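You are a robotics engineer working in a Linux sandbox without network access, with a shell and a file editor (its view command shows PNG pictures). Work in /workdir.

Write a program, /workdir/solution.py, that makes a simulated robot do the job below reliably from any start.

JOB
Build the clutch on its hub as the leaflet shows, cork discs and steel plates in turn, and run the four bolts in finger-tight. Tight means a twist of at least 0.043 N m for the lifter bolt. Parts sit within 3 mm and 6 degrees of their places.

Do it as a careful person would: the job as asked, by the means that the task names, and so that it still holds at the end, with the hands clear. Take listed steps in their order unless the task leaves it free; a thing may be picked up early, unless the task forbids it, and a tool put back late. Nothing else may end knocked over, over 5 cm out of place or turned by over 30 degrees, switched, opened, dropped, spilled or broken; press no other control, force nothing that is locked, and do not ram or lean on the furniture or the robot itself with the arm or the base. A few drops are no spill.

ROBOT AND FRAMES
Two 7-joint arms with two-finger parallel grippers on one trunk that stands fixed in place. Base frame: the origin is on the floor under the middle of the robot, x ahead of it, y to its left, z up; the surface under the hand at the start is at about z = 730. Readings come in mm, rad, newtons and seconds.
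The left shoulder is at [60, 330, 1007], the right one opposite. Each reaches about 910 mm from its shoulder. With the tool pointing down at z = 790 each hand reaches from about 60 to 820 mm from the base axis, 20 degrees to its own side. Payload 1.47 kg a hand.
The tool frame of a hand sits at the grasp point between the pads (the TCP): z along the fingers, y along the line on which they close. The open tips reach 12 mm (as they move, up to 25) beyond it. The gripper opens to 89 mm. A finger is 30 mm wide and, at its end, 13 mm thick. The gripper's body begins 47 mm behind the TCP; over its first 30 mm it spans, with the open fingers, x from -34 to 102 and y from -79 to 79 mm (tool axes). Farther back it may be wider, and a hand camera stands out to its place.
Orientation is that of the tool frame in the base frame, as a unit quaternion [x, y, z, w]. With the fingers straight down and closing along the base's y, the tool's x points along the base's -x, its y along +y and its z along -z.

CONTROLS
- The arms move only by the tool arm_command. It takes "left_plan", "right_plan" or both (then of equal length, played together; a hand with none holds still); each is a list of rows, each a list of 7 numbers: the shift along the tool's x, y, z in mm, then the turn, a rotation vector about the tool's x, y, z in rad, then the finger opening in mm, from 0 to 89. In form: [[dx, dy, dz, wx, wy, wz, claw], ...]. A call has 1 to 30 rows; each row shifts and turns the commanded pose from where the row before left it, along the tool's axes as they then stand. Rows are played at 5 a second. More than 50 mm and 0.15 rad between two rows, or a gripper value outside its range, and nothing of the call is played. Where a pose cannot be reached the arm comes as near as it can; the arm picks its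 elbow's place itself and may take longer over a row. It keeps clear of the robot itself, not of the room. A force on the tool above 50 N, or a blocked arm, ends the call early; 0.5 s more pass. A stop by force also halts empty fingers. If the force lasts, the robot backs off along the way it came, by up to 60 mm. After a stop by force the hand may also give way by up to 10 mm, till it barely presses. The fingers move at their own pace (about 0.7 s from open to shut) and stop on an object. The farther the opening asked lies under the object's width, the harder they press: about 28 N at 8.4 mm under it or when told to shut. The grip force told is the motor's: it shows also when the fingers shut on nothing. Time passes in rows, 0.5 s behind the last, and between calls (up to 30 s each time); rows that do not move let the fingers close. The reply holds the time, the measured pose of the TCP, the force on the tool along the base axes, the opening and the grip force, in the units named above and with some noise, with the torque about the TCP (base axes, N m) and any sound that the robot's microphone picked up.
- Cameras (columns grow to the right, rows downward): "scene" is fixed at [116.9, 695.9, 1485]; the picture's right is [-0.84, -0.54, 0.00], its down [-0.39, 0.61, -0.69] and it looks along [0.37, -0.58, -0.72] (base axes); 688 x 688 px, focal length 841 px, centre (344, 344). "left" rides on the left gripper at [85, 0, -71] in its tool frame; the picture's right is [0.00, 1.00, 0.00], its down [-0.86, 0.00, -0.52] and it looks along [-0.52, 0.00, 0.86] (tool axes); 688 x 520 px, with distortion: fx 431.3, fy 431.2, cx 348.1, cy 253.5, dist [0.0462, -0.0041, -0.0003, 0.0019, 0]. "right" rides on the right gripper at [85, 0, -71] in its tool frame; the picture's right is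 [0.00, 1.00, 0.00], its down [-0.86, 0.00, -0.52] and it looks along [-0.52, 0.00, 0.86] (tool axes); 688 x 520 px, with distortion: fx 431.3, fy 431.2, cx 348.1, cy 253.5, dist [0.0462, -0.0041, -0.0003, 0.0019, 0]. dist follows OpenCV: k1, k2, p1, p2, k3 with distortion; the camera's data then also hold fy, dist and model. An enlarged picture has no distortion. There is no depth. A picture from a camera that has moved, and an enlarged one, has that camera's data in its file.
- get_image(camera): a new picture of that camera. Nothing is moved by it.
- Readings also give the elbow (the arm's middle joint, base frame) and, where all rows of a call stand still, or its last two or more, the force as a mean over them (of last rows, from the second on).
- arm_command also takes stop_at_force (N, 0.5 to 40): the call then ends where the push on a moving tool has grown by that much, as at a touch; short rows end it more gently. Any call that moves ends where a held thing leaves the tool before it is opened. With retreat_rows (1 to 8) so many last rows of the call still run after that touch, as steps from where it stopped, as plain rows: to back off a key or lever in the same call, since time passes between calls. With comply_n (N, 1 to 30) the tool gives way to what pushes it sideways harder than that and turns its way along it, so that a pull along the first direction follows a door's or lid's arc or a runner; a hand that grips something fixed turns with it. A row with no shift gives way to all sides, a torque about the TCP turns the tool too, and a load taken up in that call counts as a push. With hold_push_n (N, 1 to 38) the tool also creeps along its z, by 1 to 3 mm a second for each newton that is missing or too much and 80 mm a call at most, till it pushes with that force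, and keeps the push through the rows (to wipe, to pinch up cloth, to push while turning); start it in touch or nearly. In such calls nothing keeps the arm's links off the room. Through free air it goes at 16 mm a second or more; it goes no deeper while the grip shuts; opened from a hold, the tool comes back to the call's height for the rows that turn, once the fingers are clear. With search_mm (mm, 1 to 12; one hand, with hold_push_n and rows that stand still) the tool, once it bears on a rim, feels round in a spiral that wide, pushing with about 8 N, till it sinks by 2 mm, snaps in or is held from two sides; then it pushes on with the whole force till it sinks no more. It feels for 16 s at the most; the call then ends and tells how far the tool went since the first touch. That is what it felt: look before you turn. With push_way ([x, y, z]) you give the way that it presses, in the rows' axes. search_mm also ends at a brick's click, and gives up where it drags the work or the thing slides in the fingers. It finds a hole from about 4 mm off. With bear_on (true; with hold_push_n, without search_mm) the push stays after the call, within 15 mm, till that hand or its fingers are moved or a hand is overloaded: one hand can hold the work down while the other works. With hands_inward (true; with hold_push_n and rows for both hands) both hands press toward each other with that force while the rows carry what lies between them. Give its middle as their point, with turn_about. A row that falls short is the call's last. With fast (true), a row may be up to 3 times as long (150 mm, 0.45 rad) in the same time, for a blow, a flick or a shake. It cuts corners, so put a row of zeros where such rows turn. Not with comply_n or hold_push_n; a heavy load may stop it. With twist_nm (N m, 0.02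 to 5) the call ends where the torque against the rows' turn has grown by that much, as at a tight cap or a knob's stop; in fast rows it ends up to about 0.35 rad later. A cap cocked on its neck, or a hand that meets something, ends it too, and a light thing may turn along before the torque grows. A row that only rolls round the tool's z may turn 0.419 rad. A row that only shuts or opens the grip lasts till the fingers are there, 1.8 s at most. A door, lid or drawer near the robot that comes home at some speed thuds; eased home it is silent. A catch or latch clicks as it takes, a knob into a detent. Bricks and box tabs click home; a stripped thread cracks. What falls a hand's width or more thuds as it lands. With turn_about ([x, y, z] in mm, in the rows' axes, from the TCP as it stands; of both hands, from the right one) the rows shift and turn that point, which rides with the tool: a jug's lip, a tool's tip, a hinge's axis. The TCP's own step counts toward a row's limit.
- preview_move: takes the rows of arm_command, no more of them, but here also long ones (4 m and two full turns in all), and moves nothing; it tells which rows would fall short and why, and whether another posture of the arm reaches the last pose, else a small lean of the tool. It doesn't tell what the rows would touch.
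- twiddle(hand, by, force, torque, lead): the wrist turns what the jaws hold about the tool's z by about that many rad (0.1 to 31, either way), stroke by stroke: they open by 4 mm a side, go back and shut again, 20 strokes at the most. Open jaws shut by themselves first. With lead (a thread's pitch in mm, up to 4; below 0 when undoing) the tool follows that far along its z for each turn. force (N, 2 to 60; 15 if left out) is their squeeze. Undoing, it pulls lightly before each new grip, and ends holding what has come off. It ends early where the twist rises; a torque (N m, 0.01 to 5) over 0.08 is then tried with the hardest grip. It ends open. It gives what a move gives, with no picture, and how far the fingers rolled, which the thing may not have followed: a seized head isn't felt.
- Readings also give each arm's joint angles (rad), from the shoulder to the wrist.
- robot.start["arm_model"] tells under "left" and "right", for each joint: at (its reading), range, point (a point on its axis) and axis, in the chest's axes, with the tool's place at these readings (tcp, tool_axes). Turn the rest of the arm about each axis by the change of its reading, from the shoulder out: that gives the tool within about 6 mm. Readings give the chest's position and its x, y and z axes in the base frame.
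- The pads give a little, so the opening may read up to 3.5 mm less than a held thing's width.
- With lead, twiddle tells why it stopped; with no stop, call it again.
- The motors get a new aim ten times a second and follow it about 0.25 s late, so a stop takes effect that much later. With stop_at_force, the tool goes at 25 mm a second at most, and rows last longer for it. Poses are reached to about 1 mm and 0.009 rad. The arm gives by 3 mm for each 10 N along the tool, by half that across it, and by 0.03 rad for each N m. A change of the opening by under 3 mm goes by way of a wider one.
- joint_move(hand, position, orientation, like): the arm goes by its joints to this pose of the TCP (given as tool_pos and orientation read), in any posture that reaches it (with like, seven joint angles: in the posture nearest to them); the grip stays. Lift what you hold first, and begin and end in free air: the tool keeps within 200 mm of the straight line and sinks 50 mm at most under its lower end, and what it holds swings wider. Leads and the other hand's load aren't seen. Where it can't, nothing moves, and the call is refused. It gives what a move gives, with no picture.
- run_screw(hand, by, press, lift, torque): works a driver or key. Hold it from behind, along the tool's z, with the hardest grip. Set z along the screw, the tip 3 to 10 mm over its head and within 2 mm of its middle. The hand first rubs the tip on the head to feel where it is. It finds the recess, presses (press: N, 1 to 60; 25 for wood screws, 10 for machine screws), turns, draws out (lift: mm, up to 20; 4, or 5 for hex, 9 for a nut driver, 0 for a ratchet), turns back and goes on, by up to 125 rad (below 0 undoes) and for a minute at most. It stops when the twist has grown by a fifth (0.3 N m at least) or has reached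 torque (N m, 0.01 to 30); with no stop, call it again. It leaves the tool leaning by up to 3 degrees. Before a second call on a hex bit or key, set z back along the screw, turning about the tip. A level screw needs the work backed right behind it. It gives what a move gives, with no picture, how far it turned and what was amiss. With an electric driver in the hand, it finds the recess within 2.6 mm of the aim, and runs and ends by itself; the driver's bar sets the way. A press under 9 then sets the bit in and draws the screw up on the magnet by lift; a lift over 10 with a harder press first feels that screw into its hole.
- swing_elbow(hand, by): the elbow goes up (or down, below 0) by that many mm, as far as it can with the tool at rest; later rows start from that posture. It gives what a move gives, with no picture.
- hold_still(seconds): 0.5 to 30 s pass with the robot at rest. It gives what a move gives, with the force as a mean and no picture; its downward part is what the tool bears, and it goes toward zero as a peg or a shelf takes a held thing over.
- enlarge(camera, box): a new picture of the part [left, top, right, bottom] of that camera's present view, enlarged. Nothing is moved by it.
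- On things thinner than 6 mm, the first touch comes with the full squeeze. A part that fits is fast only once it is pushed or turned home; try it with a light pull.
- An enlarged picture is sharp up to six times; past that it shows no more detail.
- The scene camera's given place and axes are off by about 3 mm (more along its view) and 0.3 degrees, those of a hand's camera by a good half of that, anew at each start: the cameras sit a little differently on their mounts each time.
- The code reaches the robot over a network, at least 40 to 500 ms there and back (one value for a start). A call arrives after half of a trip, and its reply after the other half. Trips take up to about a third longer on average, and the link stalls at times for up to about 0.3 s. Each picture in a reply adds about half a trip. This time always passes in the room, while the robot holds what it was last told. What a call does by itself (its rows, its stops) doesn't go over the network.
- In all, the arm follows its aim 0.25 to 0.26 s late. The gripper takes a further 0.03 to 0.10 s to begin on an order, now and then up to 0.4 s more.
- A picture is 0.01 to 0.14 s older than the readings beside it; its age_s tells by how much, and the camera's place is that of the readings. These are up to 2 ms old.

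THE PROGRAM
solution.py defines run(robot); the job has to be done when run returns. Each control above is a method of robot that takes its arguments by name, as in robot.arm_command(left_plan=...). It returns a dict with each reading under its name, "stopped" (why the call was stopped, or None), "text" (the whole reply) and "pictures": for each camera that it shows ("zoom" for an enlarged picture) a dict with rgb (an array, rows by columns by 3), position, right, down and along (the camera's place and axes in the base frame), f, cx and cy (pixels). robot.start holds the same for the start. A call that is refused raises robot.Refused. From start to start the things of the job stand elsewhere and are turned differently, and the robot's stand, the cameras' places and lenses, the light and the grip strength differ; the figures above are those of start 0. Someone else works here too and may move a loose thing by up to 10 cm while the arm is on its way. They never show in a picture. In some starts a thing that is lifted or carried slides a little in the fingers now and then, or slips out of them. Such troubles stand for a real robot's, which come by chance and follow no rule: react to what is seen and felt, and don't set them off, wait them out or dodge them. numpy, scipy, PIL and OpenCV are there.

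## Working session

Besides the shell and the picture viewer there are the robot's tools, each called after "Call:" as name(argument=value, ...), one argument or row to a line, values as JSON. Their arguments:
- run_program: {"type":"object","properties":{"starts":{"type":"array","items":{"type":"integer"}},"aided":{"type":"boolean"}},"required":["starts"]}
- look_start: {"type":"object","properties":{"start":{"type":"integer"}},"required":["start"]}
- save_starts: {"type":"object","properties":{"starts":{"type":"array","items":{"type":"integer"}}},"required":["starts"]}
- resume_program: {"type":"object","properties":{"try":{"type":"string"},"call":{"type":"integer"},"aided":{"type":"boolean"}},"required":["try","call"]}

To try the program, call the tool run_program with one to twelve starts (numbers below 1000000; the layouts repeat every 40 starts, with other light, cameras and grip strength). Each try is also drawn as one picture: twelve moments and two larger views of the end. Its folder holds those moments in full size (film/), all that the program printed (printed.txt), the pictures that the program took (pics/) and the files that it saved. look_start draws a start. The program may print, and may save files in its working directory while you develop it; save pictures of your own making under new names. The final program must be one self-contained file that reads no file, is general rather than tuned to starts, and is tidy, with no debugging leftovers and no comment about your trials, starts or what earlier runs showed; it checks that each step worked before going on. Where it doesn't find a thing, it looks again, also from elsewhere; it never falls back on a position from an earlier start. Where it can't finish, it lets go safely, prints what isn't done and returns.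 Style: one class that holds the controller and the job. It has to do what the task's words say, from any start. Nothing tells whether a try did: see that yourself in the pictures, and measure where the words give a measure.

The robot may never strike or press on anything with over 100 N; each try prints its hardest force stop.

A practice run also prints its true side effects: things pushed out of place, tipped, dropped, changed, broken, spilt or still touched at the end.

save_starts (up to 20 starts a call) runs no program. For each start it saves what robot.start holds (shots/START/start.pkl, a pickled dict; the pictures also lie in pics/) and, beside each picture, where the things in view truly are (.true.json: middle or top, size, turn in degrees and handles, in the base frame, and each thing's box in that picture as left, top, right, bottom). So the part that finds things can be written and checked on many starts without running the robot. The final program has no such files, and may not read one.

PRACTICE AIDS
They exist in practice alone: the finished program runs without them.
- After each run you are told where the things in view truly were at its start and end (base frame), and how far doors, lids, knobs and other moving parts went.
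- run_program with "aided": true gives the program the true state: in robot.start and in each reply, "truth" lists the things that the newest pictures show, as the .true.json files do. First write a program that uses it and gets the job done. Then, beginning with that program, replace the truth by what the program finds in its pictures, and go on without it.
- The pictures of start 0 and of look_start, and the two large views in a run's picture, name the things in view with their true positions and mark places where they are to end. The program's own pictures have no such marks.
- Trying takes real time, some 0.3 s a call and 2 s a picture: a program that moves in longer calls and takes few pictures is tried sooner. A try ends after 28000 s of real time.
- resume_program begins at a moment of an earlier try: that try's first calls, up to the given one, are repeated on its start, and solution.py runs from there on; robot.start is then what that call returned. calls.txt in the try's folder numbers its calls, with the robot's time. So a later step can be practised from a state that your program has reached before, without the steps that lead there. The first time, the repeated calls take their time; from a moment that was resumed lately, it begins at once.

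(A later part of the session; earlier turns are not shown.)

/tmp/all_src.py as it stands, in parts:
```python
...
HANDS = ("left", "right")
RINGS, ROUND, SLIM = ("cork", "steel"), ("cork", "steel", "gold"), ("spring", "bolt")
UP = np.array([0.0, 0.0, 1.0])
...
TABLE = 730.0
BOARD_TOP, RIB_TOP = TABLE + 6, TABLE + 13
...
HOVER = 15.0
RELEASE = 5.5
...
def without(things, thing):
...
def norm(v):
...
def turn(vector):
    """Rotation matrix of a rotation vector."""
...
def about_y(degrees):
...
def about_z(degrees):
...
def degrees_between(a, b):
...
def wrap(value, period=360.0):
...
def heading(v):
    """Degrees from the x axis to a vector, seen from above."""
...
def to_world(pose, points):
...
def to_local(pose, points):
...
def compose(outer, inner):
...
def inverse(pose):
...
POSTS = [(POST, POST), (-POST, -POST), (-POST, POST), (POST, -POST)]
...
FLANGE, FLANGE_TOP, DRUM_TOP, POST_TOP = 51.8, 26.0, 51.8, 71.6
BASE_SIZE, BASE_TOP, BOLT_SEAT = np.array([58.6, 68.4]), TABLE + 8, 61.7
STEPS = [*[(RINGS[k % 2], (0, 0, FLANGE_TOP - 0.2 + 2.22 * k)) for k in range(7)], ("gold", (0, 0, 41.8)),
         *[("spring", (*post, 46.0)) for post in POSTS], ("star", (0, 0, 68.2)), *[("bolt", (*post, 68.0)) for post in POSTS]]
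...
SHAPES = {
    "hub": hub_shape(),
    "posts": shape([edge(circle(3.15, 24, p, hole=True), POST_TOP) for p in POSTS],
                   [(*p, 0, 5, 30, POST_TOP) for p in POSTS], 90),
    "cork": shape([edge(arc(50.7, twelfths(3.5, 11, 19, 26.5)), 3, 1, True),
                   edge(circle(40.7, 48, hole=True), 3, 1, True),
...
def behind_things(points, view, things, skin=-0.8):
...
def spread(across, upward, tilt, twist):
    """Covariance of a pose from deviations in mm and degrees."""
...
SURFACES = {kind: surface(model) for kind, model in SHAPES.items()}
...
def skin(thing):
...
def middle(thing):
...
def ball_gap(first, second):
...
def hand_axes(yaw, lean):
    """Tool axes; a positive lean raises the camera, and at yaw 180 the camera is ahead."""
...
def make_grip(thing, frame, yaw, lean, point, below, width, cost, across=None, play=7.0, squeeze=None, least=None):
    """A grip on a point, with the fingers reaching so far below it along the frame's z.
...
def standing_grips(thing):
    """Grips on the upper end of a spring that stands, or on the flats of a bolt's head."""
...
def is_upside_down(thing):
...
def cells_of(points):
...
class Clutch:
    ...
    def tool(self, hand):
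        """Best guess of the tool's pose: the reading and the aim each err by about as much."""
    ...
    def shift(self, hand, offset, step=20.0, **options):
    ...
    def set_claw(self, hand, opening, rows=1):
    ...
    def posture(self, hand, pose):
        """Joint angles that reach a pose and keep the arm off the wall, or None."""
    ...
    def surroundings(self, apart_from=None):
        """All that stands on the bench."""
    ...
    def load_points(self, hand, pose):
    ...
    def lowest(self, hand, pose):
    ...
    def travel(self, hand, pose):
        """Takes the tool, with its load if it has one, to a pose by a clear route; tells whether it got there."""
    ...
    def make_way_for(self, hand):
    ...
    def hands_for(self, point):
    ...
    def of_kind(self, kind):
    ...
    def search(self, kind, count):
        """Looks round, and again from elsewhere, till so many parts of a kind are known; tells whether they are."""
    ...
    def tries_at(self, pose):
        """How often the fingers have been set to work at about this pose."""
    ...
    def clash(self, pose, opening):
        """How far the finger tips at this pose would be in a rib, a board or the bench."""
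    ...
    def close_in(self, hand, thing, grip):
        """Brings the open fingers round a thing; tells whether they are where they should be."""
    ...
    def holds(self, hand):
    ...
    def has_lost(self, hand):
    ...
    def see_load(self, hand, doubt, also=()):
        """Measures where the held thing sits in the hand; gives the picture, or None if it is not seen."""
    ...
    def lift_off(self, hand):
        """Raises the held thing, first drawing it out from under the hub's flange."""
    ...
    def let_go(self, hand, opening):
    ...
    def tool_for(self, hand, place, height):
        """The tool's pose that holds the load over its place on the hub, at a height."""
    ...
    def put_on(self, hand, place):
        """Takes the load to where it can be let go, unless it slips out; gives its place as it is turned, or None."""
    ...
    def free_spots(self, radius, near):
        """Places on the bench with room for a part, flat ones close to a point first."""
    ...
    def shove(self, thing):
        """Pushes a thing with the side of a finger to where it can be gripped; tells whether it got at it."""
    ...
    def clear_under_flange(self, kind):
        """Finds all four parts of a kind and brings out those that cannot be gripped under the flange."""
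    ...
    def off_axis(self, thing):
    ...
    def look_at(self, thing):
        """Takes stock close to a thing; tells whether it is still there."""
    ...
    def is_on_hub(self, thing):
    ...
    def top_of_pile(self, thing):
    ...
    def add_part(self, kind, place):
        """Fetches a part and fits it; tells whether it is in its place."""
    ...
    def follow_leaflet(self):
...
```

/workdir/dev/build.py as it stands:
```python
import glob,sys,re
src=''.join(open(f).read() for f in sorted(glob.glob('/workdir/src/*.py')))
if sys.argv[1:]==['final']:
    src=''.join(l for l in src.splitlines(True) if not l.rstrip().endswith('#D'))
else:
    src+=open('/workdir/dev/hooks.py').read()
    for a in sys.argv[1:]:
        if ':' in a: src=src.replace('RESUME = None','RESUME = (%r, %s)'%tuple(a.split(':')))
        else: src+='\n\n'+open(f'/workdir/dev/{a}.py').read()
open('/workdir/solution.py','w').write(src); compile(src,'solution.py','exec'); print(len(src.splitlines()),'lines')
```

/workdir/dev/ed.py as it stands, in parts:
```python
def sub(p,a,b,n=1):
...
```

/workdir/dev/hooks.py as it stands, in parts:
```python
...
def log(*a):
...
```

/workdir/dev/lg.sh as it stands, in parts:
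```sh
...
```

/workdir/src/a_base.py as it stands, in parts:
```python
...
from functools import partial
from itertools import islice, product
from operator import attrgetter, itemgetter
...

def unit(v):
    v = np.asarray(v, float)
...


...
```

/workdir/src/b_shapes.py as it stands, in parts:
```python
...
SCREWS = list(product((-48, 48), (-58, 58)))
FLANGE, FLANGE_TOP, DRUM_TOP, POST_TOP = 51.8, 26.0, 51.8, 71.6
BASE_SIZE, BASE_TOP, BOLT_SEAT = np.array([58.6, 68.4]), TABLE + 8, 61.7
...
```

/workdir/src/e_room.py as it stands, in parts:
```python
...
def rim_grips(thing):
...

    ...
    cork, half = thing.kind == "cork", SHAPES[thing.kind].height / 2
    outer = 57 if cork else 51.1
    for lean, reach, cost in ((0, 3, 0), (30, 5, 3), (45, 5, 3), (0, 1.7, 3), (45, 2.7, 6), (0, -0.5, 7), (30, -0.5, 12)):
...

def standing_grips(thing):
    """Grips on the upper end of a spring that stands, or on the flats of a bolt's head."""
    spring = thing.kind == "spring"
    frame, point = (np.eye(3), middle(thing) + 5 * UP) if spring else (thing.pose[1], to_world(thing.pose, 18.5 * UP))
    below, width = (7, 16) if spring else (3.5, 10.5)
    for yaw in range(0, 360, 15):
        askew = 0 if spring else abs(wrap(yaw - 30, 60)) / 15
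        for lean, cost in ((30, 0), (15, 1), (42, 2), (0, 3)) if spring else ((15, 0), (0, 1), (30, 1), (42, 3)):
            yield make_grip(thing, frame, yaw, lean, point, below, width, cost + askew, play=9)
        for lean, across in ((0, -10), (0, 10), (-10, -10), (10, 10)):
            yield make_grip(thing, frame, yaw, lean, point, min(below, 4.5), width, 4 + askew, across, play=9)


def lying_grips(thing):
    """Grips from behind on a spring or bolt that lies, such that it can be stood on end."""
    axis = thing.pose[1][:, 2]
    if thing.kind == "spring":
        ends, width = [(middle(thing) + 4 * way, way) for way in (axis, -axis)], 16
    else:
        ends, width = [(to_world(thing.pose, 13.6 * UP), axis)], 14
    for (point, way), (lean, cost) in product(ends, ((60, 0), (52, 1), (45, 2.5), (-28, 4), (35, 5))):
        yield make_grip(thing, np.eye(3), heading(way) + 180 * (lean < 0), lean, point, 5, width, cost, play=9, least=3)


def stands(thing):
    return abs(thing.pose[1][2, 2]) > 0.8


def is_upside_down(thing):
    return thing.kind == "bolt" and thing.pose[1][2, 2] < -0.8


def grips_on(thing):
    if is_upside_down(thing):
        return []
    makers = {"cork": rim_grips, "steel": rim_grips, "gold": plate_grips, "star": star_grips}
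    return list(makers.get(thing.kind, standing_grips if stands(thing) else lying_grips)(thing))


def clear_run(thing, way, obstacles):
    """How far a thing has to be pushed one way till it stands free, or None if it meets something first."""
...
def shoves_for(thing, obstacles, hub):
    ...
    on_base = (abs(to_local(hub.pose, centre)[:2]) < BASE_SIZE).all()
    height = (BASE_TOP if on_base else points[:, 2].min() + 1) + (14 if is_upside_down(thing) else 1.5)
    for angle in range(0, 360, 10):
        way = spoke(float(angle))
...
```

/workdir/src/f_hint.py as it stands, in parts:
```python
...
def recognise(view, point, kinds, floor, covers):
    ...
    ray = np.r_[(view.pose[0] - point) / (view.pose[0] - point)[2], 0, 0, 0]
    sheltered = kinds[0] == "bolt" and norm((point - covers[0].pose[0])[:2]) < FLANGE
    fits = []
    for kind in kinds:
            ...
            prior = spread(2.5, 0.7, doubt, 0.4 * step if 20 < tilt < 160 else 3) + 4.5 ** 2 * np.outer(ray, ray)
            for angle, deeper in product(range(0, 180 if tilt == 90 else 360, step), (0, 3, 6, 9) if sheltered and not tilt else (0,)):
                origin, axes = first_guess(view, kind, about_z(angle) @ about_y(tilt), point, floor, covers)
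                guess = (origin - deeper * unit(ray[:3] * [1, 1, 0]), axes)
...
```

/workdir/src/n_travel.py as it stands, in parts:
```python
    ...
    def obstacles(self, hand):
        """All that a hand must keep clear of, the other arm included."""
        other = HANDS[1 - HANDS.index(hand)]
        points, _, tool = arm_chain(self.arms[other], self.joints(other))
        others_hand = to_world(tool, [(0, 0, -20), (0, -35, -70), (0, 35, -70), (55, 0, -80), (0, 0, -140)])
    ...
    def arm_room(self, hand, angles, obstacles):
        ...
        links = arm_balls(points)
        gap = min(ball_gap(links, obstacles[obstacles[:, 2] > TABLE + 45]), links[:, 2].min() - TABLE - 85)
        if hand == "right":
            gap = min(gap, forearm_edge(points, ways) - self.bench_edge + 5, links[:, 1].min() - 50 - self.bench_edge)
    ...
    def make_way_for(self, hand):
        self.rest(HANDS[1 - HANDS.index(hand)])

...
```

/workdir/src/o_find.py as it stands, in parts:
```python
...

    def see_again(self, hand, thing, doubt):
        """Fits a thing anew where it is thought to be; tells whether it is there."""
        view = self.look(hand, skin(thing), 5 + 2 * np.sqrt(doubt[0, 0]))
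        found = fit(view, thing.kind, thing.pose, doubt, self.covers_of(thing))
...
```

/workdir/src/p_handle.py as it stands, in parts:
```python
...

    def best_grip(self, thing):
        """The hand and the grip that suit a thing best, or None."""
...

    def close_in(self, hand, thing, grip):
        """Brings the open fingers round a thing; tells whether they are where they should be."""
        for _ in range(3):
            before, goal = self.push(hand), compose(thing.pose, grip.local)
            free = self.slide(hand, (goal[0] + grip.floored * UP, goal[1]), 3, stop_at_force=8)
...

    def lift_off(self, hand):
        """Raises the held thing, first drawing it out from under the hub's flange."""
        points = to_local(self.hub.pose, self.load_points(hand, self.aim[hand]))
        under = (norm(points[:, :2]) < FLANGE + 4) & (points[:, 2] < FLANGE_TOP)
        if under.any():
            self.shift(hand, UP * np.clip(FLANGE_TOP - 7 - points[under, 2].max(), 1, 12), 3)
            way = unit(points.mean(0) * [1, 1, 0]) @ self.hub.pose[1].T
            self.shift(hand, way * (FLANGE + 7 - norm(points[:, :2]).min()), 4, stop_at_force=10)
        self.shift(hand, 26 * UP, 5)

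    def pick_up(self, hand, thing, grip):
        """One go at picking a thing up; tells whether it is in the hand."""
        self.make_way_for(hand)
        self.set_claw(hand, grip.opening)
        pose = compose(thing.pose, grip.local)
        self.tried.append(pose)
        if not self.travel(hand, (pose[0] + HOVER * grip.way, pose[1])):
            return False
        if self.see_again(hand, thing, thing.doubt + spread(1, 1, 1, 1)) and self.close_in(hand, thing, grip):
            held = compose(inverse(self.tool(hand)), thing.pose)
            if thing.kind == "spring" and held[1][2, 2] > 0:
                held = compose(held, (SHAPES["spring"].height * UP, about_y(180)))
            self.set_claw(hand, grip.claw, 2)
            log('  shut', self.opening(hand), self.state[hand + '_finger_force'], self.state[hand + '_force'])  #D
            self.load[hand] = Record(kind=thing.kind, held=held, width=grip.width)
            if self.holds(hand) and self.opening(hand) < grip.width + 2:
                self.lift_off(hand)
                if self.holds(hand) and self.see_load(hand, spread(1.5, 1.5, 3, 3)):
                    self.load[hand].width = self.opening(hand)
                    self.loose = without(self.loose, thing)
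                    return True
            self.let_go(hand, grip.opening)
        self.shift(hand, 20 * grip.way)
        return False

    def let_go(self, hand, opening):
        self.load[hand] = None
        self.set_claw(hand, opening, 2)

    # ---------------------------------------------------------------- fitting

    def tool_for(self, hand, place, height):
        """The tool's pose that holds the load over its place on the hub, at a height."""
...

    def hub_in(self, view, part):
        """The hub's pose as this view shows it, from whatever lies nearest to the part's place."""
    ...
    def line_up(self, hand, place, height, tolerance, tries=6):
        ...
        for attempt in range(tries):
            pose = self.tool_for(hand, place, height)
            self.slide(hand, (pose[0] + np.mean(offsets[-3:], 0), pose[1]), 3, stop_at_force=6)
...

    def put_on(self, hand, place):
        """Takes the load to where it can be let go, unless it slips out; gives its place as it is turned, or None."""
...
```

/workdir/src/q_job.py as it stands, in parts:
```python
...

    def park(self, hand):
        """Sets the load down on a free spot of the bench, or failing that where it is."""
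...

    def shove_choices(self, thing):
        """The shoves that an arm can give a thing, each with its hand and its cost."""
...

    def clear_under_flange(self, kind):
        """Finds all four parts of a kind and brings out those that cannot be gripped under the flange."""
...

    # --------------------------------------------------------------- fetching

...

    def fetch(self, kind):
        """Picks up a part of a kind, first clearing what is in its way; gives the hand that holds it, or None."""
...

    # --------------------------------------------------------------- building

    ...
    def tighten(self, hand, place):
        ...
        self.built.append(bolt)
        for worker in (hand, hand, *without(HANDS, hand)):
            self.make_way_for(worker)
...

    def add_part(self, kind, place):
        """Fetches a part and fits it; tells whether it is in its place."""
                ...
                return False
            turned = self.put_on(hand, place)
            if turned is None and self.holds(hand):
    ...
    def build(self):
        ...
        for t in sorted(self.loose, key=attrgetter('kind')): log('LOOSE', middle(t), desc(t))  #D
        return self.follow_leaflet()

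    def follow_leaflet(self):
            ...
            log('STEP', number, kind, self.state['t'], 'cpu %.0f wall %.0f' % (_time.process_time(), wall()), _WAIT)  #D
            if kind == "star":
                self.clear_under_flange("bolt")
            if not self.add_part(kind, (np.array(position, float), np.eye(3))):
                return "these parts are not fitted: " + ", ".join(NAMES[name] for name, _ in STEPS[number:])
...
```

```bash
cd /workdir; cat dev/ed.py; W=170 dev/lg.sh 060_start46 3 | grep -v "STOP\|inspect\|carry\|turns\|miss" | cut -c1-165 | head -90
```

```text
def sub(p,a,b,n=1):
    p=p if '/' in p else [f for f in __import__('glob').glob('/workdir/src/*.py') if f.split('/')[-1].startswith(p)][0]
    s=open(p).read(); assert a in s,(p,a); assert n==0 or s.count(a)==1,('many',a); open(p,'w').write(s.replace(a,b))
def cut(p,a,b,new):
    p=p if '/' in p else [f for f in __import__('glob').glob('/workdir/src/*.py') if f.split('/')[-1].startswith(p)][0]
    s=open(p).read(); i=s.index(a); j=s.index(b,i) if b else len(s); open(p,'w').write(s[:i]+new+s[j:])
[201/121] STEP 3 steel 244.3 cpu 73 wall 501 {'joint_move': 46.2, 'arm_command': 48.3, 'enlarge': 162.8}
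[207/125] grip right steel cost 3.3 room 23.9 at [ 722.76 -242.56  742.96] below 6.0 width 11.0 clash -1.2 z [ 0.    0.49 -0.87]
[213/127]   close in [-0.45  1.55 -0.89] depth 6.9 of 6.0 aside 0.5 push -0.2
[214/127]   shut 13.1 19.0 [-0.7, 0.0, 1.9]
[223/132] grip right steel cost 0.0 room 32.2 at [ 724.11 -248.42  743.91] below 4.0 width 13.8 clash -3.5 z [-0.01  0.   -1.  ]
[228/134]   close in [0.18 0.46 0.35] depth 3.7 of 4.0 aside 0.1 push 0.9
[229/134]   shut 15.6 18.6 [0.4, 0.3, 0.1]
[231/135]   load sc 0.51 slid [ 3.59  0.89  0.09 -0.04 -0.45  3.98] opening 15.6 18.1
[234/135] PARKED steel [ 710.03 -137.06  741.99] tilt 0.2 yaw 10.8 sc 0.00
[243/140] grip right steel cost 3.0 room 27.5 at [ 665.98 -144.45  740.6 ] below 4.0 width 13.8 clash -4.8 z [-0.02  0.11 -0.99]
[249/142]   close in [-0.15 -0.16  0.2 ] depth 3.8 of 4.0 aside 0.2 push 0.3
[250/142]   shut 15.6 18.6 [-0.3, -0.5, 0.2]
[252/143]   load sc 0.50 slid [3.04 1.01 0.13 0.2  0.36 3.84] opening 15.6 18.8
[254/143] PARKED steel [ 710.48 -135.65  741.73] tilt 0.3 yaw 7.2 sc 0.00
[263/148] grip left steel cost 5.0 room 21.6 at [ 667.91 -152.93  739.58] below 6.0 width 11.0 clash -3.8 z [ 0.18 -0.36 -0.92]
[269/150]   close in [-0.02  0.44 -1.38] depth 7.4 of 6.0 aside 0.1 push -1.5
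[272/151]   close in [ 0.9   0.31 -0.34] depth 6.4 of 6.0 aside 0.9 push 1.0
[273/151]   shut 14.0 22.4 [-0.9, -0.6, 0.3]
[283/157] grip left steel cost 5.0 room 21.6 at [714.31 -91.95 745.45] below 6.0 width 11.0 clash -8.0 z [ 0.48  0.03 -0.88]
[289/159]   close in [ 1.34 -0.16  0.25] depth 5.7 of 6.0 aside 0.0 push 0.7
[290/159]   shut 14.2 19.6 [0.2, -1.3, 0.4]
[299/164] grip left steel cost 5.4 room 18.3 at [736.49 -98.15 743.69] below 6.0 width 11.0 clash -6.9 z [ 0.38 -0.2  -0.9 ]
[305/166]   close in [-0.31 -0.29  0.51] depth 5.5 of 6.0 aside 0.4 push 0.4
[306/166]   shut 14.1 20.8 [-0.6, -0.6, 0.1]
[316/172] grip left steel cost 5.5 room 18.2 at [ 664.26 -127.34  742.43] below 6.0 width 11.0 clash -6.3 z [-0.1  -0.61 -0.78]
[322/174]   close in [ 0.22 -0.41 -1.46] depth 7.4 of 6.0 aside 0.3 push 0.1
[323/174]   shut 14.0 20.9 [-0.7, -1.0, 0.4]
[332/179] grip left steel cost 5.5 room 14.3 at [693.07 -91.69 746.04] below 6.0 width 11.0 clash -8.7 z [ 0.64  0.35 -0.68]
[339/181]   close in [ 0.49 -0.74  1.88] depth 4.0 of 6.0 aside 0.6 push 3.7
[340/181]   shut 13.6 22.1 [1.9, -0.6, 2.9]
[351/187] grip left steel cost 5.8 room 15.5 at [ 748.79 -116.77  742.07] below 6.0 width 11.0 clash -6.2 z [ 0.25 -0.57 -0.78]
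[357/189]   close in [-1.47 -1.06 -0.71] depth 6.6 of 6.0 aside 1.8 push 1.5
[358/189]   shut 13.9 22.5 [-0.5, -1.8, 3.3]
[368/195] grip right steel cost 6.2 room 16.7 at [724.48 -92.85 745.77] below 4.0 width 13.8 clash -8.9 z [-0.02  0.12 -0.99]
[373/197]   close in [ 0.19  0.4  -0.13] depth 4.2 of 4.0 aside 0.4 push 0.7
[374/197]   shut 16.0 19.6 [-0.2, 0.0, 0.9]
[383/202] grip right steel cost 6.4 room 22.9 at [ 744.55 -147.83  739.15] below 4.0 width 13.8 clash -2.2 z [-0.01  0.13 -0.99]
[389/204]   close in [-0.35 -0.13 -0.92] depth 4.9 of 4.0 aside 0.2 push 0.7
[390/204]   shut 16.0 21.2 [0.9, 0.1, 0.7]
[399/209] grip left steel cost 5.0 room 16.7 at [ 661.48 -143.81  740.15] below 6.0 width 11.0 clash -4.2 z [ 0.2  -0.58 -0.79]
[405/211]   close in [ 0.34 -0.4   0.09] depth 5.9 of 6.0 aside 0.2 push -0.4
[406/211]   shut 14.1 21.7 [0.9, -1.1, 0.3]
[414/215] grip right star cost 3.8 room 0.8 at [ 568.94 -277.3   745.69] below 2.0 width 46.4 clash -7.2 z [ 0.03  0.04 -1.  ]
[420/217]   close in [ 0.57  0.87 -0.07] depth 2.1 of 2.0 aside 1.0 push 0.3
[421/217]   shut 46.9 22.7 [0.8, -0.2, 0.1]
[423/218]   load sc 0.66 slid [-0.12 -1.2   0.24  0.78 -0.41 -0.05] opening 46.9 22.4
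[425/218] PARKED star [ 727.67 -311.91  741.91] tilt 0.1 yaw -25.9 sc 0.00
[433/222] grip left steel cost 5.0 room 24.2 at [ 591.49 -188.89  743.54] below 6.0 width 11.0 clash -1.8 z [ 0.5   0.12 -0.86]
[439/224]   close in [ 0.12 -0.06  0.64] depth 5.4 of 6.0 aside 0.1 push 0.0
[440/224]   shut 11.3 13.9 [-0.1, -0.2, 0.8]
[442/225]   load sc 0.80 slid [ 1.76 -0.03  1.3   1.12 -0.12 -2.25] opening 11.3 14.0
[445/226]   load sc 0.82 slid [-0.08  0.05  0.1   0.11 -0.29  0.02] opening 11.3 14.5
[450/227] RESULT steel [531.47 -24.65 771.82] tilt 0.1 yaw 0.0 sc 0.78 [ 0.7   0.61 32.17] for [ 0.    0.   32.46] hub 0.74
[450/227] STEP 4 cork 577.8 cpu 123 wall 962 {'joint_move': 121.7, 'arm_command': 172.9, 'enlarge': 297.2}
[454/230] GONE bolt [750.57  62.6  734.85] tilt 0.5 yaw -14.3 sc 0.54
[455/231] grip left cork cost 0.0 room 22.7 at [627.1   83.72 738.85] below 4.5 width 19.7 clash -0.3 z [-0.    0.11 -0.99]
[460/233]   close in [ 0.99 -0.8  -0.03] depth 4.4 of 4.5 aside 0.5 push 0.4
[461/233]   shut 19.6 22.8 [0.1, -0.2, 0.7]
[463/234]   load sc 0.72 slid [ 0.66 -0.04  0.54  0.3  -0.06  0.96] opening 19.6 23.2
[466/235]   load sc 0.73 slid [ 0.01  0.03 -0.03  0.06  0.12  0.05] opening 19.6 22.2
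[471/236] RESULT cork [530.61 -25.   774.  ] tilt 1.1 yaw -0.4 sc 0.69 [ 0.71 -0.22 35.38] for [ 0.    0.   34.68] hub 0.66
[471/236] STEP 5 steel 605.0 cpu 128 wall 1015 {'joint_move': 126.2, 'arm_command': 192.9, 'enlarge': 310.1}
[477/240] grip left steel cost 9.0 room 17.0 at [ 659.72 -145.17  740.09] below 6.0 width 11.0 clash -4.3 z [ 0.19 -0.59 -0.78]
[483/242]   close in [-0.33  0.03 -0.37] depth 6.4 of 6.0 aside 0.3 push -0.9
[484/242]   shut 13.8 20.1 [-1.1, 0.0, 0.3]
[491/245] grip right steel cost 6.6 room 25.6 at [ 738.02 -109.51  744.17] below 4.0 width 13.8 clash -7.6 z [-0.02  0.12 -0.99]
[497/247]   close in [-0.4   0.45  1.56] depth 2.5 of 4.0 aside 0.0 push 1.7
[498/247]   shut 16.0 21.2 [0.5, -0.6, 2.8]
[506/251] grip right steel cost 6.6 room 28.4 at [ 744.37 -126.58  741.72] below 4.0 width 13.8 clash -5.8 z [-0.01  0.12 -0.99]
[512/253]   close in [ 0.98 -1.5   1.04] depth 2.8 of 4.0 aside 0.9 push 0.6
[513/253]   shut 16.0 22.0 [0.6, 1.0, 0.4]
[521/257] grip right steel cost 6.0 room 29.6 at [701.17 -86.11 747.35] below 4.0 width 13.8 clash -10.8 z [-0.01  0.13 -0.99]
[527/259]   close in [1.28 0.24 0.59] depth 3.4 of 4.0 aside 0.3 push 2.7
[528/259]   shut 15.9 17.3 [-0.7, -1.3, 1.6]
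[536/263] grip right steel cost 6.0 room 28.7 at [680.74 -90.43 747.66] below 4.0 width 13.8 clash -10.2 z [-0.02  0.14 -0.99]
[541/265]   close in [ 1.08 -0.03  1.72] depth 2.3 of 4.0 aside 0.4 push 5.1
[542/265]   shut 16.4 17.8 [-0.8, -0.7, 2.7]
[551/270] grip right steel cost 6.0 room 29.1 at [ 663.51 -112.23  745.82] below 4.0 width 13.8 clash -8.7 z [-0.02  0.14 -0.99]
[556/272]   close in [-0.86 -0.47 -0.21] depth 4.2 of 4.0 aside 0.6 push 1.7
[557/272]   shut 15.5 19.5 [0.4, 0.7, -0.2]
[559/273]   load sc 0.47 slid [ 2.43 -1.43 -0.34 -0.54 -1.35 -2.8 ] opening 15.5 19.4
[561/273] PARKED steel [ 695.06 -168.65  740.88] tilt 0.1 yaw 11.3 sc 0.00
[569/277] grip left steel cost 5.0 room 23.8 at [ 720.45 -130.29  743.05] below 6.0 width 11.0 clash -7.3 z [ 0.41 -0.28 -0.87]
[575/279]   close in [0.56 0.03 0.89] depth 5.1 of 6.0 aside 0.3 push -0.9
[576/279]   shut 13.8 19.5 [0.5, 0.1, -1.0]
[585/284] grip left steel cost 5.0 room 24.4 at [ 654.96 -184.67  743.57] below 6.0 width 11.0 clash -1.9 z [ 0.22 -0.45 -0.87]
[591/286]   close in [ 0.72 -0.04 -1.79] depth 7.8 of 6.0 aside 0.6 push -0.1
[594/287]   close in [0.61 0.04 0.32] depth 5.7 of 6.0 aside 0.6 push -0.3
[595/287]   shut 14.2 20.6 [-0.2, -0.2, 0.7]
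[603/291] grip left steel cost 5.0 room 23.8 at [ 698.1  -119.29  742.83] below 6.0 width 11.0 clash -7.1 z [ 0.49 -0.04 -0.87]
```

```bash
cd /workdir; cp -r src src_bak_1915; cd dev; python3 - <<'EOF'
from ed import *
cut('e_room','def standing_grips','def clear_run','''def standing_grips(thing):
    """Grips on the upper end of a spring or bolt that stands: its coils, the flats of its head or its shank."""
    head_up = thing.kind == "bolt" and thing.pose[1][2, 2] > 0
    if thing.kind == "spring":
        point, below, width, leans = middle(thing) + 5 * UP, 7, 16, ((30, 0), (15, 1), (42, 2), (0, 3))
    elif head_up:
        point, below, width, leans = to_world(thing.pose, 18.5 * UP), 3.5, 10.5, ((15, 0), (0, 1), (30, 1), (42, 3))
    else:
        point, below, width, leans = to_world(thing.pose, 3.5 * UP), 5, 5.8, ((0, 0), (35, 1), (45, 1))
    frame = thing.pose[1] if head_up else np.eye(3)
    for yaw in range(0, 360, 15):
        askew = head_up * abs(wrap(yaw - 30, 60)) / 15
        for lean, cost in leans:
            yield make_grip(thing, frame, yaw, lean, point, below, width, cost + askew, play=9)
        for lean, across in ((0, -10), (0, 10), (-10, -10), (10, 10)):
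            yield make_grip(thing, frame, yaw, lean, point, min(below, 4.5), width, 4 + askew, across, play=9)


def lying_grips(thing):
    """Grips across a spring or bolt that lies; those from far behind let it be stood on end."""
    spring = thing.kind == "spring"
    for way in thing.pose[1][:, 2] * [[1], [-1]]:
        point, width = (middle(thing) + 3.5 * way, 16) if spring else (to_world(thing.pose, 13.6 * UP), 13.5)
        for lean, across, cost in ((60, None, 0.5), (52, None, 0.5), (45, None, 1.5), (35, None, 2), (20, None, 1),
                                   (-20, None, 2), (0, 0, 0), (0, -9, 1), (0, 9, 1)):
            yield make_grip(thing, np.eye(3), heading(way), lean, point, 5, width, cost, across, play=9.5, least=1)


def stands(thing):
    return abs(thing.pose[1][2, 2]) > 0.8


def grips_on(thing):
    makers = {"cork": rim_grips, "steel": rim_grips, "gold": plate_grips, "star": star_grips}
    return list(makers.get(thing.kind, standing_grips if stands(thing) else lying_grips)(thing))


def as_load(thing, tool, width):
    """A thing as it sits in a hand; a spring's axis is taken to point toward the hand."""
    held = compose(inverse(tool), thing.pose)
    if thing.kind == "spring" and held[1][2, 2] > 0:
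        held = compose(held, (SHAPES["spring"].height * UP, about_y(180)))
    return Record(kind=thing.kind, held=held, width=width)


def tipping(kind, axes):
    """The rotation vector that takes a part with these axes to the nearest way in which it can rest."""
    tilt = degrees_between(axes[:, 2], UP)
    rests = {"spring": (0, 90, 180), "bolt": (0, 72)}.get(kind, (0,))
    return unit(np.cross(UP, axes[:, 2])) * np.radians(min((rest - tilt for rest in rests), key=abs))


''')
sub('e_room','''    height = (BASE_TOP if on_base else points[:, 2].min() + 1) + (14 if is_upside_down(thing) else 1.5)
''','''    height = (BASE_TOP if on_base else points[:, 2].min() + 1) + 1.5
''')
sub('f_hint','''    sheltered = kinds[0] == "bolt" and norm((point - covers[0].pose[0])[:2]) < FLANGE
''','''    sheltered = kinds[0] in SLIM and norm((point - covers[0].pose[0])[:2]) < FLANGE
''')
sub('f_hint','''            for angle, deeper in product(range(0, 180 if tilt == 90 else 360, step), (0, 3, 6, 9) if sheltered and not tilt else (0,)):
''','''            depths = (0, 3, 6, 9) if sheltered and kind == "bolt" and not tilt else (0,)
            for angle, deeper in product(range(0, 180 if tilt == 90 else 360, step), depths):
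''')
sub('n_travel','''        gap = min(ball_gap(links, obstacles[obstacles[:, 2] > TABLE + 45]), links[:, 2].min() - TABLE - 85)
''','''        other_shoulder = self.arms[other_than(hand)].shoulder[:2] * [1, 0.8]
        gap = min(ball_gap(links, obstacles[obstacles[:, 2] > TABLE + 45]), links[:, 2].min() - TABLE - 85,
                  norm(links[-3:, :2] - other_shoulder).min() - 135)
''')
sub('n_travel','''        other = HANDS[1 - HANDS.index(hand)]
''','''        other = other_than(hand)
''')
sub('n_travel','self.rest(HANDS[1 - HANDS.index(hand)])','self.rest(other_than(hand))')
sub('a_base','''def unit(v):''','''def other_than(hand):
    return HANDS[1 - HANDS.index(hand)]


def unit(v):''')
sub('q_job','(hand, hand, *without(HANDS, hand))','(hand, hand, other_than(hand))')
sub('o_find','''    def see_again(self, hand, thing, doubt):
        """Fits a thing anew where it is thought to be; tells whether it is there."""
''','''    def is_hidden(self, hand, tool, thing):
        """Whether the hub hides most of a thing from the camera of a hand at this pose."""
        camera = Record(pose=compose(tool, self.mount[hand]))
        return behind_things(skin(thing), camera, [self.hub, *self.built]).mean() > 0.6 and not self.is_on_hub(thing)

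    def see_again(self, hand, thing, doubt):
        """Fits a thing anew where it is thought to be; tells whether it is there, as far as can be seen."""
        if self.is_hidden(hand, self.tool(hand), thing):
            log('  blind')  #D
            return True
''')
cut('p_handle','    def best_grip','    def close_in','''    def can_fit(self, hand, thing, grip, obstacles):
        """Whether a grip lets a hand put a thing on the hub without taking hold of it anew."""
        if thing.kind not in SLIM:
            return True
        load = as_load(thing, compose(thing.pose, grip.local), grip.width)
        if load.held[1][2, 2] > -0.62 or stands(thing):
            return load.held[1][2, 2] < 0 and stands(thing)
        position = next(position for kind, position in STEPS[len(self.built):] if kind == thing.kind)
        return any(depth < POST_TOP - 2 for _, depth in self.turns_for(hand, load, position, obstacles))

    def best_grip(self, thing):
        """The grip that suits a thing best, with its hand, or None."""
        obstacles, over_hub = self.surroundings(thing), (self.hub.pose[0] + 100 * UP, hand_axes(180, 0))
        handicaps = {hand: 2 * rank + 2 * (self.posture(hand, over_hub) is None) + 3 * self.setbacks.count((hand, thing.kind))
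                     for rank, hand in enumerate(self.hands_for(middle(thing)))}
        grips = [(grip, compose(thing.pose, grip.local)) for grip in grips_on(thing)]
        grips = [(grip.cost + 4 * self.tries_at(pose) + 3 * np.clip(self.clash(pose, grip.opening) + 0.3, 0, 3), grip, pose)
                 for grip, pose in grips]
        least, best = np.inf, None
        for cost, grip, pose in sorted(grips, key=itemgetter(0)):
            if cost + min(handicaps.values()) >= least:
                break
            room = self.room(pose, obstacles, grip.opening, grip.width)
            cost += 1.2 * max(0, 4 - room) * (not grip.floored) + 6 * self.is_hidden(HANDS[0], pose, thing)
            stops = [(pose[0] + HOVER * grip.way + z * UP, pose[1]) for z in (0, 25, 60, 100)]
            for hand, handicap in handicaps.items():
                strain = self.strain(hand, pose, obstacles) if room > -0.3 and cost + handicap < least else None
                if strain is None or cost + handicap + strain >= least or not all(
                        self.room(stop, obstacles, grip.opening) > min(room, 2) - 0.5
                        and self.strain(hand, stop, obstacles) is not None for stop in stops):
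                    continue
                final = self.can_fit(hand, thing, grip, obstacles)
                total = cost + handicap + strain + 8 * (not final)
                if total < least:
                    least, best = total, Record(**vars(grip), hand=hand, final=final)
                    best.note = ('grip', hand, thing.kind, 'cost %.1f room %.1f' % (least, room), 'final' if final else 'TRANSFER', 'at', to_world(thing.pose, grip.point), 'tilt %.0f below %.1f width %.1f clash %.1f' % (degrees_between(thing.pose[1][:, 2], UP), grip.below, grip.width, self.clash(pose, grip.opening)), 'z', pose[1][:, 2])  #D
        return best

''')
cut('p_handle','    def lift_off','    def let_go','''    def lift_off(self, hand):
        """Raises the held thing, first drawing it out from under the hub's flange and the discs on it."""
        points = to_local(self.hub.pose, self.load_points(hand, self.aim[hand]))
        overhang = CORK_TEETH if self.built else FLANGE
        under = (norm(points[:, :2]) < overhang + 2) & (points[:, 2] < FLANGE_TOP)
        if under.any():
            self.shift(hand, UP * np.clip(FLANGE_TOP - 7 - points[under, 2].max(), 0.5, 12), 3)
            way = unit(points.mean(0) * [1, 1, 0]) @ self.hub.pose[1].T
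            self.shift(hand, way * (overhang + 3.5 - norm(points[:, :2]).min()), 4, stop_at_force=10)
        self.shift(hand, 26 * UP, 5)

    def drag(self, hand, thing, grip):
        """Slides a disc or plate off what it lies on, with the shut fingers on its rim."""
        centre, length = middle(thing), 32
        others = np.vstack([skin(other) for other in [self.hub, *self.loose] if norm(middle(other) - centre) > 40])
        outward = unit(to_world(thing.pose, grip.point) - centre)
        way = max((outward, -outward), key=lambda way: min(60, norm((others - centre - length * way)[:, :2]).min())
                  * self.area[cells_of(centre + 60 * way)][0])
        self.set_claw(hand, 2)
        self.shift(hand, -20 * grip.way, 2, stop_at_force=3)
        self.shift(hand, length * way, 4, hold_push_n=4, push_way=(-grip.way @ self.aim[hand][1]).tolist())
        self.shift(hand, 20 * grip.way)
        thing.pose = (thing.pose[0] + length * way, thing.pose[1])
        log('DRAGGED', desc(thing), way)  #D

    def pick_up(self, thing, grip):
        """One go at picking a thing up; tells whether it is in the hand."""
        log(*grip.note)  #D
        hand, pose, thick = grip.hand, compose(thing.pose, grip.local), False
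        self.make_way_for(hand)
        self.set_claw(hand, grip.opening)
        self.tried.append(pose)
        if not self.travel(hand, (pose[0] + HOVER * grip.way, pose[1])):
            return False
        if self.see_again(hand, thing, thing.doubt + spread(1, 1, 1, 1)) and self.close_in(hand, thing, grip):
            self.load[hand] = as_load(thing, self.tool(hand), grip.width)
            self.set_claw(hand, grip.claw, 2)
            log('  shut', self.opening(hand), self.state[hand + '_finger_force'], self.state[hand + '_force'])  #D
            thick = self.opening(hand) > grip.width + 1.3
            if self.holds(hand) and not thick:
                self.lift_off(hand)
                if self.holds(hand) and self.see_load(hand, spread(1.5, 1.5, 3, 3)):
                    self.load[hand].width = self.opening(hand)
                    self.loose = without(self.loose, thing)
                    return True
            self.let_go(hand, grip.opening)
        self.shift(hand, HOVER * grip.way)
        if thing.kind in RINGS and not self.is_on_hub(thing) and (thick or thing.failures % 4 == 0):
            self.drag(hand, thing, grip)
        return False

''')
cut('p_handle','    def tool_for','    def hub_in','''    def tool_for(self, load, place, height):
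        """The tool's pose that holds a load over its place on the hub, at a height."""
        goal = compose(self.hub.pose, (np.r_[place[0][:2], height], place[1]))
        return compose(goal, inverse(load.held))

    def turns_for(self, hand, load, position, obstacles):
        """The ways to turn a load over its position, best first: each a place and the height it can go down to."""
        mouth, choices = DRUM_TOP if load.kind in RINGS else POST_TOP, []
        heights = np.arange(mouth + 6, max(position[2], mouth - 12), -0.5)
        for angle in range(0, 360, SHAPES[load.kind].period if load.kind not in SLIM else 15):
            place = (np.array(position, float), about_z(angle))
            strains = [self.strain(hand, self.tool_for(load, place, mouth + rise), obstacles, 0.4) for rise in (0, 50)]
            if None in strains:
                continue
            clear = bisect(heights, False, key=lambda z: self.room(self.tool_for(load, place, z), obstacles,
                                                                   load.width + RELEASE, load.width) < 0.8)
            if clear:
                depth = heights[clear - 1]
                choices.append((max(strains) + 0.25 * depth + max(0, depth - mouth + 6), place, depth))
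        if load is self.load[hand]: log('turns', [(round(float(c[0]), 1), round(float(c[2]), 1)) for c in sorted(choices, key=itemgetter(0))[:4]])  #D
        return [choice[1:] for choice in sorted(choices, key=itemgetter(0))]

''')
sub('p_handle','pose = self.tool_for(hand, place, height)','pose = self.tool_for(load, place, height)')
cut('p_handle','    def put_on','        for _ in range(3):\n            lined_up','''    def put_on(self, hand, position):
        """Takes the load to where it can be let go, unless it slips out; gives its place as it is turned, or None."""
        load = self.load[hand]
        kind, mouth = load.kind, DRUM_TOP if load.kind in RINGS else POST_TOP
        over = {"cork": 0.7, "steel": 0.7, "bolt": 5}.get(kind, 2)
        for turned, depth in self.turns_for(hand, load, position, self.obstacles(hand))[:4]:
            height = max(depth, mouth + over)
            if self.travel(hand, self.tool_for(load, turned, height + 14)) or self.has_lost(hand):
                break
        else:
            return None
''')
sub('b_shapes','FLANGE, FLANGE_TOP, DRUM_TOP, POST_TOP = 51.8, 26.0, 51.8, 71.6','FLANGE, CORK_TEETH, FLANGE_TOP, DRUM_TOP, POST_TOP = 51.8, 57.0, 26.0, 51.8, 71.6')
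sub('e_room','outer = 57 if cork else 51.1','outer = CORK_TEETH if cork else 51.1')

cut('q_job','    def park','    def shove_choices','''    def parking_poses(self, hand):
        """Poses that hold the load over free spots, as nearly as may be the way it will rest there."""
        load, obstacles = self.load[hand], self.obstacles(hand)

        def unrest(lean):
            axes = hand_axes(0, lean) @ load.held[1]
            tip = tipping(load.kind, axes)
            return norm(tip) + 0.3 * (abs((turn(tip) @ axes)[2, 2]) < 0.8)

        axes = hand_axes(0, min(range(-30, 56), key=unrest))
        tip = tipping(load.kind, axes @ load.held[1])
        axes = turn(tip * (norm(tip) < 0.2)) @ axes
        height = TABLE + 3 - self.lowest(hand, (np.zeros(3), axes))
        for spot in self.free_spots(SHAPES[load.kind].radius, (self.aim[hand][0] + self.hub.pose[0]) / 2)[:120:3]:
            poses = [compose((np.r_[spot, height], about_z(yaw)), (-axes @ load.held[0] * [1, 1, 0], axes))
                     for yaw in range(0, 360, 30)]
            strains = [(self.strain(hand, pose, obstacles, 0.5), pose) for pose in poses
                       if self.room(pose, obstacles, load.width + 9, floor=RIB_TOP) > 5]
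            yield from (pose for _, pose in sorted((pair for pair in strains if pair[0] is not None), key=itemgetter(0)))

    def let_go_at(self, hand, tool):
        """The load as it will rest once it is let go at a pose of the tool."""
        load = self.load[hand]
        origin, axes = compose(tool, load.held)
        centre = UP * SHAPES[load.kind].height / 2
        rest = turn(tipping(load.kind, axes)) @ axes
        origin = origin + axes @ centre - rest @ centre
        origin[2] = self.ground[cells_of(origin)][0] - (SURFACES[load.kind] @ rest[2]).min()
        return Record(kind=load.kind, pose=(origin, rest), failures=0, doubt=spread(2, 3, 5, 3))

    def is_handy(self, thing):
        """Whether a thing can go straight from where it lies to the hub."""
        return thing.kind not in SLIM or getattr(self.best_grip(thing), "final", False)

    def park(self, hand):
        """Sets the load down on a free spot of the bench, or failing that where it is."""
        opening = self.load[hand].width + 9
        handy = (pose for pose in islice(self.parking_poses(hand), 20) if self.is_handy(self.let_go_at(hand, pose)))
        any(self.travel(hand, (position + 18 * UP, axes)) or self.has_lost(hand)
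            for position, axes in islice(chain(handy, self.parking_poses(hand)), 6))
        if self.holds(hand):
            self.shift(hand, (TABLE - 1 - self.lowest(hand, self.aim[hand])) * UP, 1.5, stop_at_force=2.5)
        self.loose.append(self.let_go_at(hand, self.tool(hand)))
        log('PARKED', desc(self.loose[-1]), 'z', self.aim[hand][1][:, 2], self.holds(hand))  #D
        self.let_go(hand, opening)
        self.shift(hand, 30 * UP, 6)

''')
cut('q_job','    def clear_under_flange','    # --------------------------------------------------------------- fetching','''    def clear_round_hub(self):
        """Moves the small parts that are close to the hub away from it, while it is still bare."""
        known = dict.fromkeys(SLIM, len(POSTS))
        for _ in range(20):
            for kind in SLIM:
                self.search(kind, known[kind])
                known[kind] = min(known[kind], len(self.of_kind(kind)))
            close = [thing for thing in self.loose
                     if thing.kind not in ROUND and self.off_axis(thing) < CORK_TEETH + 9 and thing.failures < 10]
            if not close:
                break
            hand = self.take(max(close, key=lambda thing: self.off_axis(thing) - 3 * thing.failures))
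            if hand:
                self.park(hand)

''')
cut('q_job','    def fetch','    # --------------------------------------------------------------- building','''    def take(self, wanted):
        """One go at a part or at what lies on it, by a grip or else a shove; gives the hand that holds it, or None."""
        if not self.look_at(wanted):
            return None
        thing = self.top_of_pile(wanted)
        grip = self.best_grip(thing)
        thing.failures += 1
        if (grip is None or thing.failures > 3 and thing.kind not in ROUND) and self.shove(thing):
            return None
        if grip is None and thing is not wanted:
            thing, grip = wanted, self.best_grip(wanted)
        if grip is None:
            wanted.failures += 5
        elif self.pick_up(thing, grip):
            self.load[grip.hand].final = grip.final
            return grip.hand
        return None

    def fetch(self, kind):
        """Picks up a part of a kind so that it can be fitted; gives the hand that holds it, or None."""
        for _ in range(20):
            if not self.search(kind, 1):
                break
            hand = self.take(min(self.of_kind(kind), key=self.effort))
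            if hand and self.load[hand].kind == kind and self.load[hand].final:
                return hand
            if hand:
                self.park(hand)
        return None

''')
sub('q_job','def add_part(self, kind, place):','def add_part(self, kind, position):')
sub('q_job','turned = self.put_on(hand, place)','turned = self.put_on(hand, position)')
sub('q_job','''            if kind == "star":
                self.clear_under_flange("bolt")
            if not self.add_part(kind, (np.array(position, float), np.eye(3))):''','''            if not self.add_part(kind, position):''')
sub('q_job','''        return self.follow_leaflet()
''','''        log('CLEAR', self.state['t'])  #D
        self.clear_round_hub()
        return self.follow_leaflet()
''')
sub('a_base','from itertools import islice, product','from itertools import chain, islice, product')
EOF
python3 build.py; for s in 41 42 43 46 48 49 52 53 55 60 61 63; do grep -h "STEP 0 \|STEP 8 \|STEP 13 " ../runs/060_start$s/log.txt | cut -d' ' -f1-3 | tr '\n' ' '; echo $s; done; ls ../runs | tail -60 | tr '\n' ' '
```

```text
2131 lines
[117/96] STEP 0 [299/162] STEP 8 41
[94/73] STEP 0 [291/150] STEP 8 42
[96/75] STEP 0 [285/143] STEP 8 [547/290] STEP 13 43
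[102/81] STEP 0 46
[117/96] STEP 0 [305/167] STEP 8 48
[100/79] STEP 0 [320/159] STEP 8 49
[108/86] STEP 0 [348/171] STEP 8 [690/338] STEP 13 52
[107/86] STEP 0 [312/167] STEP 8 53
[110/90] STEP 0 [335/174] STEP 8 [505/248] STEP 13 55
[98/76] STEP 0 [370/177] STEP 8 [717/307] STEP 13 60
[94/73] STEP 0 [282/140] STEP 8 [543/250] STEP 13 61
[108/87] STEP 0 [310/160] STEP 8 [432/207] STEP 13 63
039_start0 040_start0 041_start0 042_start0 043_start0 044_start0 045_start0 046_start0 047_start0 048_start0 049_start0 050_start0 051_start0 052_start0 053_start0 054_start13 054_start22 054_start3 054_start9 055_start0 055_start22 055_start9 056_start0 056_start1 056_start22 056_start9 057_start12 057_start13 057_start2 057_start22 057_start3 057_start6 057_start8 057_start9 058_start44 058_start45 058_start47 058_start50 058_start51 058_start54 058_start56 058_start57 058_start58 058_start59 058_start62 058_start64 059_start0 060_start41 060_start42 060_start43 060_start46 060_start48 060_start49 060_start52 060_start53 060_start55 060_start60 060_start61 060_start63 061_start0 
```

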